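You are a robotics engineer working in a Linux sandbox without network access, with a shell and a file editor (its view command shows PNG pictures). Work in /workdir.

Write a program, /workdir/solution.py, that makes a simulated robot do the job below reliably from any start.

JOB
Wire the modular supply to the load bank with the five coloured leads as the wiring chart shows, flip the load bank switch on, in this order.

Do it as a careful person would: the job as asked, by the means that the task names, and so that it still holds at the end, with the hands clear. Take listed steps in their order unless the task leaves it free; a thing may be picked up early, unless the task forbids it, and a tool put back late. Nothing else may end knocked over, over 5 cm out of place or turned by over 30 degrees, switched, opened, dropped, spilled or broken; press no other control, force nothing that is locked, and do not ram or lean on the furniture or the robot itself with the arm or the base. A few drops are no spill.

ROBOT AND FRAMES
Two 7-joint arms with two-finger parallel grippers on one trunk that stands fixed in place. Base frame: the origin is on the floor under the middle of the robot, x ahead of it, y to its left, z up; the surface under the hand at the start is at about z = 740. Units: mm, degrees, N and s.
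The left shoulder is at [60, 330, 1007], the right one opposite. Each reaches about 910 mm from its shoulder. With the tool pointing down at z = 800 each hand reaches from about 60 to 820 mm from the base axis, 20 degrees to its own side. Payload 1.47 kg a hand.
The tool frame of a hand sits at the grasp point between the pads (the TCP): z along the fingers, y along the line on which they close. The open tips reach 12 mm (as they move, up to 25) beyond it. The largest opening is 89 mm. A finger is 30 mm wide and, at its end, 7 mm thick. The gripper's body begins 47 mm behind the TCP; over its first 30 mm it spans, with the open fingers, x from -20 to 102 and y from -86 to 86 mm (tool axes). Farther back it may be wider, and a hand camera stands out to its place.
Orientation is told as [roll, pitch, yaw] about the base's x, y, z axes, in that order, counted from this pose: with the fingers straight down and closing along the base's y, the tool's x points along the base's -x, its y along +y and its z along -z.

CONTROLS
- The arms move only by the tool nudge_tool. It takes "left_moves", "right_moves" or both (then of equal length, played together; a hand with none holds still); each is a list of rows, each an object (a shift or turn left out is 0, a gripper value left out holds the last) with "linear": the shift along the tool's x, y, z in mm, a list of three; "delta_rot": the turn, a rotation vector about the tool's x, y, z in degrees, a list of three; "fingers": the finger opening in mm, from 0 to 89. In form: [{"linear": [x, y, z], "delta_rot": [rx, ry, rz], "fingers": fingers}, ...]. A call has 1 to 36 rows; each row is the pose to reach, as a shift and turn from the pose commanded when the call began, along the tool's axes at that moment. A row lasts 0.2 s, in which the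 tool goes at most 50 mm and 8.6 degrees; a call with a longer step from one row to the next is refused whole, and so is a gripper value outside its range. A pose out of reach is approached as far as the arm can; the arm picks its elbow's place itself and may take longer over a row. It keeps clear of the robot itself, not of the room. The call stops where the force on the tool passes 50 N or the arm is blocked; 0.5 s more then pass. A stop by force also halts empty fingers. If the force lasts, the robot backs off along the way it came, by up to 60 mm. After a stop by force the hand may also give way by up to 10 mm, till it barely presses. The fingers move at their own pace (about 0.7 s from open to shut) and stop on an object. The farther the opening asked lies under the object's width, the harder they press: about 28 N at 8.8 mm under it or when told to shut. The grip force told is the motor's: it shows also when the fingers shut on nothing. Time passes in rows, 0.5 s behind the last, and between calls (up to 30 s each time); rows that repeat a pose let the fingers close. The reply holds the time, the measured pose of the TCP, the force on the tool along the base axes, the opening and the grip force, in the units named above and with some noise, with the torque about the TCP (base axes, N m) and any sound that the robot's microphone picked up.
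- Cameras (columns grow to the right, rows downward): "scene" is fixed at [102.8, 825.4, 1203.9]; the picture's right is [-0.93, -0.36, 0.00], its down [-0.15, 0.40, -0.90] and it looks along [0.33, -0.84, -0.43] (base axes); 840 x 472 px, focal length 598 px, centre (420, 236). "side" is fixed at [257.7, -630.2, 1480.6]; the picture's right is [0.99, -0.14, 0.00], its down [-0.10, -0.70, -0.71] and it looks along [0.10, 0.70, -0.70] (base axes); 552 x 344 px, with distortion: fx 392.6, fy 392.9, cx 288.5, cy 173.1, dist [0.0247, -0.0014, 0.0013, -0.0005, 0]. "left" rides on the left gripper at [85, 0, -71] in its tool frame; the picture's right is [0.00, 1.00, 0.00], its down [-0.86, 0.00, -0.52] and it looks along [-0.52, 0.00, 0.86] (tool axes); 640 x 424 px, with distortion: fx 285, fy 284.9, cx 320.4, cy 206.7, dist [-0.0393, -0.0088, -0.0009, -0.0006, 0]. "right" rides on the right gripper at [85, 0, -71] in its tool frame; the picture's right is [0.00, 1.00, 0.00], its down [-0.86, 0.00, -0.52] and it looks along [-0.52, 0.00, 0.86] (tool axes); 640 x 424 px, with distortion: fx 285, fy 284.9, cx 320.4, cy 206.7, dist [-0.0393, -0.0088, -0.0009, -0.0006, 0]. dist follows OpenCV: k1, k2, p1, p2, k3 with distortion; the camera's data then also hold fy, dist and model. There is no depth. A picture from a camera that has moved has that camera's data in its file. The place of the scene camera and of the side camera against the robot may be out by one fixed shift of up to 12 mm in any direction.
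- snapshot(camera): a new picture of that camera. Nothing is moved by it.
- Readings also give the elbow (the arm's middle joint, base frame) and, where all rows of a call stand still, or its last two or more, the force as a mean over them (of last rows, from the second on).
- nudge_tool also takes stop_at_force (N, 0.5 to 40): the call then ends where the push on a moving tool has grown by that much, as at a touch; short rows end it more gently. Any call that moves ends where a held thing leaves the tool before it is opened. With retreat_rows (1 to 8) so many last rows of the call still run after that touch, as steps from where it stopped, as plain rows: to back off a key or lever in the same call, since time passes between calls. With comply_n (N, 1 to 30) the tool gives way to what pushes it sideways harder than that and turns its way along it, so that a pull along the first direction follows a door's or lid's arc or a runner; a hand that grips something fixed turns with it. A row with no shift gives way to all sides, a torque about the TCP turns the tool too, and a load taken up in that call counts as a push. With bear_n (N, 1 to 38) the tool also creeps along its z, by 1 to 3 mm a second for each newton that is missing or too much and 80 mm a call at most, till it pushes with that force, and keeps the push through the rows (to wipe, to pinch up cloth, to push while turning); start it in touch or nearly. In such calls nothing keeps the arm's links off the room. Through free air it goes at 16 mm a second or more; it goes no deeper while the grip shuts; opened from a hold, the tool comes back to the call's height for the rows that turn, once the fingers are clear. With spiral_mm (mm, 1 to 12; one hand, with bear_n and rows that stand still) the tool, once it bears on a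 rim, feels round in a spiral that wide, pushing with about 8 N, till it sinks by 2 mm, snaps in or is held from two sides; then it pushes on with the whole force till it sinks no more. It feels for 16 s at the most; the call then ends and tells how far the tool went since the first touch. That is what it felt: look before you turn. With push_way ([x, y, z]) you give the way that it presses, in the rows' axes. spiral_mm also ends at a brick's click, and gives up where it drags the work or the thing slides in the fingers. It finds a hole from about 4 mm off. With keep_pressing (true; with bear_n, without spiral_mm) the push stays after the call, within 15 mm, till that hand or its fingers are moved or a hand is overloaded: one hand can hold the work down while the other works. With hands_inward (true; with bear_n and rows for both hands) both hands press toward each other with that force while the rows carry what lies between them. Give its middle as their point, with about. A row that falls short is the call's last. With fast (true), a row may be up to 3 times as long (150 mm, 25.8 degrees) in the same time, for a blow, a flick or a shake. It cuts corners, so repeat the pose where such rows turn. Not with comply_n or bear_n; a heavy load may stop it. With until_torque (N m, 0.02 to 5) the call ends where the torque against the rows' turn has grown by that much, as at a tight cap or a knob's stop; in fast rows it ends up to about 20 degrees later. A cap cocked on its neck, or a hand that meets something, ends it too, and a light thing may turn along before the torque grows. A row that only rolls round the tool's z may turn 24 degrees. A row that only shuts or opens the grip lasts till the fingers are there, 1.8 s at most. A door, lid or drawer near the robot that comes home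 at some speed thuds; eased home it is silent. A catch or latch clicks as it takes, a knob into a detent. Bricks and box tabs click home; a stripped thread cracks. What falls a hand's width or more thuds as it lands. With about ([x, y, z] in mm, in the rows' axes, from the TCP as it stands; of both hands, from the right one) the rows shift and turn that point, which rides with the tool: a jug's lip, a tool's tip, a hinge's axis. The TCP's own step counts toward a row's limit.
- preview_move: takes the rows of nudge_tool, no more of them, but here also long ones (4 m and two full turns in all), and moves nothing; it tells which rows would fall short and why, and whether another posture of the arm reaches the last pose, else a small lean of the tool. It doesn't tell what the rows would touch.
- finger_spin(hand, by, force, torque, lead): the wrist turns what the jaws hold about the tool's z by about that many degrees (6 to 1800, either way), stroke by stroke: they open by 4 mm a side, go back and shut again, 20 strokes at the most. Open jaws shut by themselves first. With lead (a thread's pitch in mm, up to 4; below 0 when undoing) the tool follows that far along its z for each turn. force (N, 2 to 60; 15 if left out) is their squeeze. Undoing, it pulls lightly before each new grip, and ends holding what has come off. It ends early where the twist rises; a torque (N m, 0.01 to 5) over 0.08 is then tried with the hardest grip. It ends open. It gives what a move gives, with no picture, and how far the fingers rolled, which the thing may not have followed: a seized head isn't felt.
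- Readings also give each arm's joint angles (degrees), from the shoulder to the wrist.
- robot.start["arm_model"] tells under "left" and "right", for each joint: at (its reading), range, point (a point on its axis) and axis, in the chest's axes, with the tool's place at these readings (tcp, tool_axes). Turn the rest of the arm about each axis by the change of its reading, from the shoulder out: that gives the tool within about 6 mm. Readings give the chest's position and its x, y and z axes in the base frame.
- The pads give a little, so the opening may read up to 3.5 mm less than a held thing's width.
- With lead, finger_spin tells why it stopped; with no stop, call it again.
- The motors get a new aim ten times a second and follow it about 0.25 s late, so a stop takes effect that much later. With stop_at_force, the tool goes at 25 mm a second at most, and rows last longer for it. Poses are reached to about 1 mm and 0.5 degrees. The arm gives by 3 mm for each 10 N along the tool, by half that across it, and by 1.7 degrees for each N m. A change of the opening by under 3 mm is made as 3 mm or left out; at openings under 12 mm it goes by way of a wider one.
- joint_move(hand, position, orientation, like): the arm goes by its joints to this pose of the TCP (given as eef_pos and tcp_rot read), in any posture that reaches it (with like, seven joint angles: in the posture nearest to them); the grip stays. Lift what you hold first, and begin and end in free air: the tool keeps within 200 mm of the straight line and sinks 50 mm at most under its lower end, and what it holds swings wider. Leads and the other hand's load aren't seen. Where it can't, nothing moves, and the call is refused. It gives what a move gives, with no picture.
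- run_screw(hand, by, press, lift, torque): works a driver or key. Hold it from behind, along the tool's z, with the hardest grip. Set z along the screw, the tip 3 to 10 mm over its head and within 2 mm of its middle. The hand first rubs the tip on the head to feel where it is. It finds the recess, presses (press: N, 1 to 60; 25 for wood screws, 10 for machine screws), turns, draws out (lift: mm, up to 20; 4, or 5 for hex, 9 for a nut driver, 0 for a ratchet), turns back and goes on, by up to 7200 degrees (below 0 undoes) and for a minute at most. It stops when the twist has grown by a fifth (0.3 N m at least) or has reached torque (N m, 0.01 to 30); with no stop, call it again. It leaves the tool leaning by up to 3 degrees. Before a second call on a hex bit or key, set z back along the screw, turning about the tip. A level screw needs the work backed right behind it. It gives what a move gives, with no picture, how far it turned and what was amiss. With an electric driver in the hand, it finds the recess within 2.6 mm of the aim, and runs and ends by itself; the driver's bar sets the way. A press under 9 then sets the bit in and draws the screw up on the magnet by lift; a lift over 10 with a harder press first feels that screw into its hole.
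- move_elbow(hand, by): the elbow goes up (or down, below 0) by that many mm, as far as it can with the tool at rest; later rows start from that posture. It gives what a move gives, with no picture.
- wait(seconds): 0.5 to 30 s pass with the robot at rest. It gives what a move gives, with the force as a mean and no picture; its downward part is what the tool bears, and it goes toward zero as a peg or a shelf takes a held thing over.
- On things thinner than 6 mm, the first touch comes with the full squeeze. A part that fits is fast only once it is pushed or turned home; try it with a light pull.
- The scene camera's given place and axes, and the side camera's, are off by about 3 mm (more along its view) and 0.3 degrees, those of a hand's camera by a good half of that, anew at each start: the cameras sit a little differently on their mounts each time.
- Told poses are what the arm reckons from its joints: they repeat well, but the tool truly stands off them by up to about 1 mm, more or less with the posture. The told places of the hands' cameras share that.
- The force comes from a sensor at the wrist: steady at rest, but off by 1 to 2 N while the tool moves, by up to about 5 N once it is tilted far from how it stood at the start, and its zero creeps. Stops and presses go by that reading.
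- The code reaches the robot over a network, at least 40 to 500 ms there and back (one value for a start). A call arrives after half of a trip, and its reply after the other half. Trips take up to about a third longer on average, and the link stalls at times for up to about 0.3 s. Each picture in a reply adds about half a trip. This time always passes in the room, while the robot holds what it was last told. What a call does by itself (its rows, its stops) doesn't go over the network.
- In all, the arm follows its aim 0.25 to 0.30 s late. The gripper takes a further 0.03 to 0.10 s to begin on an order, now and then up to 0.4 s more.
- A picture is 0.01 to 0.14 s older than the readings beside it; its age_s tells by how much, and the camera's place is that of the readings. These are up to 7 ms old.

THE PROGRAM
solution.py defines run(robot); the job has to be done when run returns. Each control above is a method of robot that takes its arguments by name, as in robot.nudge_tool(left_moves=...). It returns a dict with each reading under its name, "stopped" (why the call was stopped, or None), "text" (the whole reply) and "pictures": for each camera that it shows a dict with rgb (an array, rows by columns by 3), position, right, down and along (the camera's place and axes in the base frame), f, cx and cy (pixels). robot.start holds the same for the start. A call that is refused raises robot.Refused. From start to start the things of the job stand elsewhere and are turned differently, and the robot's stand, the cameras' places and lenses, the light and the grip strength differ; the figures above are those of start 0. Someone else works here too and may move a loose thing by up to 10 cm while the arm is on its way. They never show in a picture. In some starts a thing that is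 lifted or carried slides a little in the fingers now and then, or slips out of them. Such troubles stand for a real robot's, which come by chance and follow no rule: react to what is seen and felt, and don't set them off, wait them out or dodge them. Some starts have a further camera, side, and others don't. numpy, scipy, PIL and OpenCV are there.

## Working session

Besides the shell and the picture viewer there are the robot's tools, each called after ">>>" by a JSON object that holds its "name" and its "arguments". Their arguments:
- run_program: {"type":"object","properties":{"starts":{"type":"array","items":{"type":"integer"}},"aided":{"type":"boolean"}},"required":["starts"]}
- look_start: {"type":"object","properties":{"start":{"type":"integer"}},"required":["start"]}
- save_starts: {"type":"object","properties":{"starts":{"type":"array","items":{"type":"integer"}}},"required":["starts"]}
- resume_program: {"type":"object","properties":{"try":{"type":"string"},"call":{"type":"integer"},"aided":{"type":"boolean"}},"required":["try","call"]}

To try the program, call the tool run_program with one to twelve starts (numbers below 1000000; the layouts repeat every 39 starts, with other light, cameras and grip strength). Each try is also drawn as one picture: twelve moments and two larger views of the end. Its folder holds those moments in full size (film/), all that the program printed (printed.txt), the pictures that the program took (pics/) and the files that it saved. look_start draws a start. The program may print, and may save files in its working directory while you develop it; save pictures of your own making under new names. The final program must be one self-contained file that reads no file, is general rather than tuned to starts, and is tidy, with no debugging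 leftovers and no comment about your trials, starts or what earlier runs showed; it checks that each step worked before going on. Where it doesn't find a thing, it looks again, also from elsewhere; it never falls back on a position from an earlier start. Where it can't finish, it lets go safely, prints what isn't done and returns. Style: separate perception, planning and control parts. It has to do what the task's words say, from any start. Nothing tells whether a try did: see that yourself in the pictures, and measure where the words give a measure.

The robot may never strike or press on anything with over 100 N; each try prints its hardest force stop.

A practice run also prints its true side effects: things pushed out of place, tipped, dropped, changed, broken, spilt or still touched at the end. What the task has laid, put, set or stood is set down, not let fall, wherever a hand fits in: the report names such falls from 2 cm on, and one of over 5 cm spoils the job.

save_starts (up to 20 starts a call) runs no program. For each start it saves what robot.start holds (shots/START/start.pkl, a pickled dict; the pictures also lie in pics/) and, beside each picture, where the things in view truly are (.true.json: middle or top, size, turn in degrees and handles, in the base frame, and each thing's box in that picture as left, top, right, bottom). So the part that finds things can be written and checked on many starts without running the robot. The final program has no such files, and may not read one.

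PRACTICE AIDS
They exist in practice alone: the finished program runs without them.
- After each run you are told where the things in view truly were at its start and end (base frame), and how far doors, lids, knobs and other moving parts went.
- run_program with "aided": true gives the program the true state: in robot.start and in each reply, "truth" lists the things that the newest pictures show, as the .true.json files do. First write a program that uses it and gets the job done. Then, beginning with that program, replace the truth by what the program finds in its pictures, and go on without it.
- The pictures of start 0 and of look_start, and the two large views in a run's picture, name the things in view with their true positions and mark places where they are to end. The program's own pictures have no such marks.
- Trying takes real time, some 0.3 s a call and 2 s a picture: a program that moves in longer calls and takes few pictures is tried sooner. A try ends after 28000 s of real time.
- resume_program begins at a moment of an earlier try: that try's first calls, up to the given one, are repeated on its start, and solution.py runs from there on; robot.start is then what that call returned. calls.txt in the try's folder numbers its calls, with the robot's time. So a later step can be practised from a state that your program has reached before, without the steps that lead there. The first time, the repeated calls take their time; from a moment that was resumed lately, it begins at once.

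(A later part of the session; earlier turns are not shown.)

```bash
cd /workdir && cat src/c_planning.py; cat dev/ed.py dev/lg.sh dev/rd.py dev/crop.py; cat t1.py t4.py; ls runs
```

```text
# ======================================================================================
# Planning
# ======================================================================================

# A READY grasp can put the plug straight in; the others serve to bring it to a better place.
READY, BODY, CORD = "ready", "body", "cord"
PLUG_OPENING, CORD_OPENING = 26.0, 18.0
CARRY_HEIGHT, TRAVEL_HEIGHT = 84.0, 135.0
HANDS_APART = 320.0


@dataclass
class End:
    """A loose end of a lead, with the hand that is to plug it in."""
    colour: str
    hand: str
    cord: np.ndarray
    plug: Plug = None
    anchor: np.ndarray = None
    picture: Picture = None

    @property
    def place(self):
        return self.plug.centre if self.plug else np.array([*self.cord[0], BODY_HALF[2]])


@dataclass
class Grasp:
    end: End
    kind: str
    hand: str
    tool: np.ndarray
    cost: float
    along: float

    @property
    def opening(self):
        return CORD_OPENING if self.kind == CORD else PLUG_OPENING

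    def backed_off(self, distance):
        return moved(self.tool, -distance * tool_axes(self.tool)[:, 2])


@functools.cache
def hand_points(opening):
    spread = lambda low, high: np.linspace(low, high, int((high - low) // 14) + 2)
    return np.concatenate([grid(*map(spread, low, high)) for low, high in hand_blocks(opening)])


def clearance(tool, opening=PLUG_OPENING):
    """How far the hand stays from the boxes, the switch and the chart in that pose."""
    points = tool[:3] + hand_points(opening) @ tool_axes(tool).T
    return distance_to_blocks(points, (*BOXES.values(), KNOB_TRACK, CHART)).min()


def wrist_yaw(hand, heading):
    """The yaw at which that hand's wrist reaches that heading, or None."""
    yaw = wrapped(heading, around=SIDE[hand] * 120)
    return yaw if -15 <= SIDE[hand] * yaw <= 250 else None


def body_grip(plug, yaw, back=GRIP_BACK, lean=0.0):
    """The tool's pose for holding that plug; a leaning hand keeps its lower tip off the table."""
    tool = pose(plug.at(-back), yaw, lean=lean)
    rise = GRIP_RISE + (1.3 if abs(lean) > 14 else 0)
    return moved(tool, -rise * tool_axes(tool)[:, 2])


def under_fingers(table, tool, inner, outer):
    """The labels of the table between these distances from the middle, under either finger."""
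    across = np.arange(inner, outer, 1.5)
    patch = grid(np.arange(-17, 18, 2), np.r_[-across, across], [TIP_REACH])
    return table.read(table.labels, tool[:3] + patch @ tool_axes(tool).T)


def is_thing(labels):
    return (labels <= WHITE) | (labels == DARK)


def body_grasps(end, table):
    plug, own = end.plug, COLOURS.index(end.colour)
    if plug is None or plug.centre[2] < 2:
        return
    for reverse, lean, back in itertools.product((0, 180), (0, -10, 10, -18, 18), (GRIP_BACK, 18, -4, -16)):
        yaw = wrist_yaw(end.hand, plug.heading + reverse)
        if yaw is None:
            continue
        tool = body_grip(plug, yaw, back, lean)
        ready = not reverse and not lean and back == GRIP_BACK
        cost = (0 if ready else 1.2 + 0.01 * abs(lean) + 0.01 * abs(back - GRIP_BACK))
        cost += 2.0 * is_thing(under_fingers(table, tool, 12, 21)).mean()
        if plug.centre[2] < 10:
            body = np.array([plug.at(along) for along in np.arange(-11, 12) if abs(along + back) < 17])
            on_top = table.read(table.labels, body[:, None] + np.outer([-5, 0, 5], direction(plug.heading + 90)))
            cost += min(2.5, 20 * ((on_top <= WHITE) & (on_top != own)).mean())
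        yield Grasp(end, READY if ready else BODY, end.hand, tool, cost, back)


def cord_grasps(end, table):
    cord, own = end.cord, COLOURS.index(end.colour)
    for index, askew, reverse in itertools.product(range(6, len(cord) - 8, 2), (0, -11, 11, -22, 22), (0, 180)):
        along, piece = index * CORD_STEP, cord[index - 4:index + 5]
        if end.anchor is not None and np.linalg.norm(cord[index] - end.anchor[:2]) < 110:
            continue
        hand = end.hand if SIDE[end.hand] * cord[index, 1] > -60 else other_hand(end.hand)
        yaw = wrist_yaw(hand, heading_of(piece[0] - piece[-1]) + askew + reverse)
        if yaw is None:
            continue
        tool = pose((*cord[index], TIP_REACH), yaw)
        if not table.read(table.top, tool[:3] - [15, 0, 0]):
            continue
        between = under_fingers(table, tool, 0.7, 7)
        cost = 1.6 + 0.004 * along + 0.002 * abs(abs(yaw) - 90) + 0.01 * abs(askew)
        cost += 12 * is_thing(under_fingers(table, tool, 7, 19)).mean()
        cost += 12 * (is_thing(between) & (between != own)).mean()
        cost += 2 * (table.read(table.labels, piece) != own).mean()
        yield Grasp(end, CORD, hand, tool, cost, along)


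def best_grasp(grasps, failures):
    """The cheapest grasp that has room; each failure of a like one at the same place counts against it."""
    def cost(grasp):
        return grasp.cost + sum(1.5 if failed.kind == grasp.kind else 0.3 for failed in failures
                                if failed.end.colour == grasp.end.colour
                                and np.linalg.norm(failed.tool[:3] - grasp.tool[:3]) < 14)
    return next((grasp for grasp in sorted(grasps, key=cost) if clearance(grasp.tool, grasp.opening) > 3), None)


def awkwardness(end, plug, table):
    """How hard it would be to take that end's plug if it lay like this."""
    yaw = wrist_yaw(end.hand, plug.heading)
    tool = body_grip(plug, plug.heading)
    around = plug.centre + grid(np.arange(-36, 33, 4), np.arange(-28, 29, 4), [0]) @ turn(plug.heading).T
    labels = table.read(table.labels, around)
    margin = plug.centre + grid([-45, 45], [-45, 45], [0])
    return (2.0 * (yaw is None) + np.clip((14 - clearance(tool)) / 10, 0, None) ** 0.5 * 2
            + 12 * ((labels <= WHITE) & (labels != COLOURS.index(end.colour))).mean()
            + 8 * (~table.read(table.top, margin)).mean()
            + max(0, plug.centre[0] + 30) / 50 + max(0, -SIDE[end.hand] * plug.centre[1]) / 60
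            + max(0, abs(plug.centre[1]) - 400) / 60)


def resting_place(end, plug, table):
    """A clear place near by to lay a held plug, with a heading that suits its hand."""
    natural = wrapped(SIDE[end.hand] * 70 - plug.heading)
    headings = {plug.heading, plug.heading + np.clip(natural, -60, 60)}
    far_end = end.cord[-1] if end.anchor is None else end.anchor[:2]
    span = max(CORD_LENGTH - 20, np.linalg.norm(plug.centre[:2] - far_end))

    def cost(other):
        stretch = max(0, np.linalg.norm(other.centre[:2] - far_end) - span)
        return (awkwardness(end, other, table) + np.linalg.norm(other.centre - plug.centre) / 120
                + stretch / (60 if end.anchor is None else 3) + abs(other.heading - plug.heading) / 150)

    shifts = grid(np.arange(-120, 121, 15), np.arange(-90, 91, 30), [0])
    return min((Plug(np.array([*plug.centre[:2], BODY_HALF[2]]) + shift, heading)
                for shift in shifts for heading in headings), key=cost)


def tow_shift(grasp, table):
    """The pull on a held cord that brings its plug to the best place, as it trails behind."""
    end = grasp.end
    trailing = end.cord[:int(grasp.along / CORD_STEP) + 1][::-1]
    tip = trailing[-1] + 21 * (trailing[-1] - trailing[-4]) / np.linalg.norm(trailing[-1] - trailing[-4])
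    line = resampled(np.vstack([trailing, end.plug.centre[:2] if end.plug else tip]), 1.0)
    chain = line[np.linspace(0, len(line) - 1, round(len(line) / 75) + 1 + (len(line) < 38)).astype(int)]
    links = np.linalg.norm(np.diff(chain, axis=0), axis=1)
    away = heading_of(chain[0] - chain[1])
    shifts = np.array([length * direction(away + angle)[:2] for length in (50, 80, 110, 140, 170, 200)
                       for angle in range(-90, 91, 15)])
    chains = np.repeat(chain[None], len(shifts), 0)
    for share in np.linspace(0, 1, 30):
        chains[:, 0] = chain[0] + share * shifts
        for k, link in enumerate(links):
            lag = chains[:, k + 1] - chains[:, k]
            chains[:, k + 1] = chains[:, k] + link * lag / np.linalg.norm(lag, axis=1, keepdims=True)

    def cost(k):
        target = moved(grasp.tool, (*shifts[k], 0))
        if min(clearance(moved(grasp.tool, (*share * shifts[k], 0)), CORD_OPENING) for share in (0.15, 0.3, 0.5, 1)) < 2:
            return np.inf
        if not table.read(table.top, target[:3] - [50, 0, 0]) or SIDE[grasp.hand] * target[1] < -170:
            return np.inf
        if end.anchor is not None and np.linalg.norm((target[:3] - end.anchor)[:2]) > CORD_LENGTH - grasp.along:
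            return np.inf
        plug = Plug(np.array([*chains[k, -1], BODY_HALF[2]]), heading_of(chains[k, -1] - chains[k, -2]))
        return awkwardness(end, plug, table) + np.linalg.norm(shifts[k]) / 120

    costs = [cost(k) for k in range(len(shifts))]
    return shifts[np.argmin(costs)] if np.isfinite(min(costs)) else None


def loose_ends(colour, lead, open_hands, anchor):
    """The lead's loose ends; of two, the one more to the left goes to the supply."""
    if len(open_hands) == 1:
        return [End(colour, open_hands[0], lead.cord, lead.plugs[0], anchor)]
    ends = [End(colour, None, lead.cord, lead.plugs[0]), End(colour, None, lead.cord[::-1], lead.plugs[1])]
    ends.sort(key=lambda end: -end.place[1])
    for end, hand in zip(ends, HANDS):
        end.hand = hand
    return ends


def finished_loop(sockets):
    """About where a cord will lie once it joins these two sockets."""
    middle, half = np.mean(sockets, 0), abs(sockets[0][1] - sockets[1][1]) / 2
    depth = np.sqrt(2 * (CORD_LENGTH / np.pi) ** 2 - half ** 2)
    angles = np.linspace(0, np.pi, 80)
    return np.stack([-33 - depth * np.sin(angles), middle[1] + half * np.cos(angles)], 1)


def next_colour(ends, loops, lies_on, setbacks):
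    """The lead to do next: upper ones first, and none whose loop would bury a loose plug."""
    def cramped(end):
        return end.plug is not None and clearance(body_grip(end.plug, end.plug.heading)) < 3

    def harm(first, later):
        buried = sum(np.exp(-(np.linalg.norm(loops[first] - end.place[:2], axis=1).min() / 28) ** 2)
                     for end in ends[later])
        nearer = ends[later][0].cord[:, 0].mean() > ends[first][0].cord[:, 0].mean()
        return (2.0 * ((later, first) in lies_on) + 2.0 * buried + 0.7 * nearer
                + 1.2 * any(map(cramped, ends[later]))
                + 1.5 * (len(ends[later]) < len(ends[first])) + 0.6 * max(0, setbacks[first] - 3))

    harms = {pair: harm(*pair) for pair in itertools.permutations(ends, 2)}
    return min(itertools.permutations(ends),
               key=lambda order: sum(harms[pair] for pair in itertools.combinations(order, 2)))[0]


def view_from_above(hand, place, heading):
    """A pose that puts the hand's camera nearly straight over that place."""
    yaws = [wrist_yaw(hand, heading), wrist_yaw(hand, heading + 180)]
    yaw = next(yaw for yaw in yaws if yaw is not None)
    views = [pose((*(place + ahead * direction(yaw))[:2], TRAVEL_HEIGHT), yaw) for ahead in (55, 25, 0)]
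    return next((view for view in views if clearance(view) > 8), moved(views[-1], (-60, 0, 0)))


def entry_pose(plug, tool, socket):
    """The tool's pose that puts the held plug's nose level at the socket's mouth, or None."""
    pitch = np.clip(tool[4] - plug.pitch, -15, 5)
    if abs(plug.pitch + pitch - tool[4]) > 6:
        return None
    nose = turn(0, pitch - tool[4]) @ turn(-tool[5]) @ (plug.at(NOSE_TIP) - tool[:3])
    return pose(socket - nose * [1, 0, 1], pitch=pitch)


def carry_path(tool, socket):
    """From a grasp on the table to just above and before the socket, low over the other leads."""
    lifted = moved(tool, -12 * direction(tool[5]))
    lifted[0], lifted[2] = min(lifted[0], -50), CARRY_HEIGHT
    hover = pose((socket[0] - GRIP_BACK - NOSE_TIP - 16, socket[1], CARRY_HEIGHT))
    return [moved(tool, (0, 0, 14)), lifted, hover]

def sub(p,a,b,cnt=1):
    p='src/'+p if '/' not in p else p
    s=open(p).read(); assert a in s,(p,a); open(p,'w').write(s.replace(a,b,cnt))
def between(p,a,b,new):
    p='src/'+p if '/' not in p else p
    s=open(p).read(); i=s.index(a); j=s.index(b,i) if b else len(s); open(p,'w').write(s[:i]+new+s[j:])
A,B,C,D,E='a_head.py','b_perception.py','c_planning.py','d_control.py','e_job.py'
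#!/bin/bash
grep -v '^    mv' runs/$1/log.txt | grep -v '^  PIC\|^SEAT_GAP\|^CORRECT True\|^CORD_IN\|^POSTURE' | sed 's/ *TRUE / T/; s/    0\.  */ 0 /g; s/  */ /g; s/ p 0.0//' | cut -c1-${2:-200}
import sys; sys.path.insert(0,'dev')
from off import *
def read(run):
    out=[]
    with open('runs/'+run+'/data.pkl','rb') as f:
        while True:
            try: out.append(pickle.load(f))
            except EOFError: return out
def rgb(d): return cv2.imdecode(d['png'],1)
def pic(d): return Picture(dict(d['lens'],rgb=rgb(d)),d['position'],d['axes'],d['tool'],d['width'],d['chroma'])
def show(d,g=.75): return np.ascontiguousarray((255*(rgb(d)[::-1,::-1,::-1]/255.)**g).astype(np.uint8))
if __name__=='__main__':
    run,sel,cols,scale=sys.argv[1],sys.argv[2].split(','),int(sys.argv[3]),float(sys.argv[4]); D=read(run); ims=[]
    if sel==['maps']:
        I=[i for i,d in enumerate(D) if d['tag']=='survey']
        for k in range(0,len(I),4):
            P=[pic(D[i]) for i in I[k:k+4]]
            X=grid(np.arange(60,-400,-1.5),np.arange(480,-480,-1.5),[4]).reshape(307,640,3); im=np.zeros((307,640,3),np.uint8); best=np.full((307,640),1e9)
            for p in P:
                d=np.linalg.norm(X-p.position,axis=-1); ok=(p.labels_at(X)!=HIDDEN)&(d<best); uv=p.project(X).astype(np.float32)
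                w=cv2.remap(p.lens['rgb'],uv[...,0],uv[...,1],cv2.INTER_LINEAR)[:,:,::-1]*(150/np.median(p.grey[:200])); im[ok]=w.clip(0,255)[ok]; best[ok]=d[ok]
            cv2.putText(im,str(I[k]),(5,25),0,.8,(0,255,0),2); ims.append(im)
    for i,d in enumerate(D):
        if str(i) in sel or d['tag'] in sel or d['tag']+':'+d['cam'] in sel or any('-' in s and int(s.split('-')[0])<=i<=int(s.split('-')[1]) for s in sel):
            im=show(d); cv2.putText(im,f"{i} {d['tag']} {d['cam']}",(5,415),0,.8,(0,255,0),2); ims.append(im)
    cv2.imwrite(sys.argv[5] if len(sys.argv)>5 else 'v/a.png',mont(ims,cols,scale))
import sys; sys.path.insert(0,'dev')
from rd import *
run,sel,cols=sys.argv[1],list(map(int,sys.argv[2].split(','))),int(sys.argv[3]); x0,y0,x1,y1=map(int,sys.argv[4].split(',')); k=float(sys.argv[5]); D=read(run); ims=[]
for i in sel:
    im=cv2.resize(show(D[i])[y0:y1,x0:x1],None,fx=k,fy=k,interpolation=cv2.INTER_CUBIC); cv2.putText(im,str(i),(5,20),0,.7,(0,255,0),2); ims.append(im)
    if len(sys.argv)>6: ims.append(cv2.resize(PAL[pic(D[i]).labels][::-1,::-1][y0:y1,x0:x1],None,fx=k,fy=k,interpolation=cv2.INTER_NEAREST))
cv2.imwrite('v/a.png',mont(ims,cols,1))
import sys; sys.path.insert(0,'dev')
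from off import *
for s in map(int,sys.argv[1:]) if len(sys.argv)>1 else range(39):
    O=origin(s); P=startpics(s,O,True); m=TableMap(P); out=[]
    for c in COLOURS:
        l=m.lead(c,[])
        if l is None: out.append(c+' none'); continue
        for e in loose_ends(c,l,HANDS,None):
            g=best_grasp([*body_grasps(e,m),*cord_grasps(e,m)],[])
            if e.plug and (g is None or g.kind!=READY):
                out.append(f"{c[0]}{e.place[:2].round()} "+('NONE' if g is None else f"{g.kind} {g.cost:.1f} a{g.along:.0f} l{g.tool[3]:.0f}"+(f" tow{tow_shift(g,m)}" if g.kind==CORD else '')))
    print(s,' | '.join(out),flush=True)
import sys; sys.path.insert(0,'dev')
from off import *
ims=[]
for s in map(int,sys.argv[1:]):
    O=origin(s); P=startpics(s,O,True); m=TableMap(P,(-340,-470),(100,470)); L={c:m.lead(c,[]) for c in COLOURS}; im=drawmap(m,L,1.35)
    px=lambda q:tuple((np.array(im.shape[:2])-1-np.rint(((np.array(q[:2])-m.low)/m.CELL+.5)*1.35)).astype(int)[::-1].tolist())
    for c,l in L.items():
        for e in loose_ends(c,l,HANDS,None):
            g=best_grasp([*body_grasps(e,m),*cord_grasps(e,m)],[])
            if e.plug and g and g.kind==CORD:
                t=tow_shift(g,m)
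                if t is not None: cv2.arrowedLine(im,px(g.tool),px(g.tool[:2]+t),(0,255,0),2)
    cv2.putText(im,str(s),(5,25),0,.8,(0,255,0),2); ims.append(im)
cv2.imwrite('v/a.png',mont(ims,2,1))
003_start0
004_start0
005_start0
006_start0
007_start0
007_start9
008_start0
009_start0
010_start10
010_start7
010_start8
```

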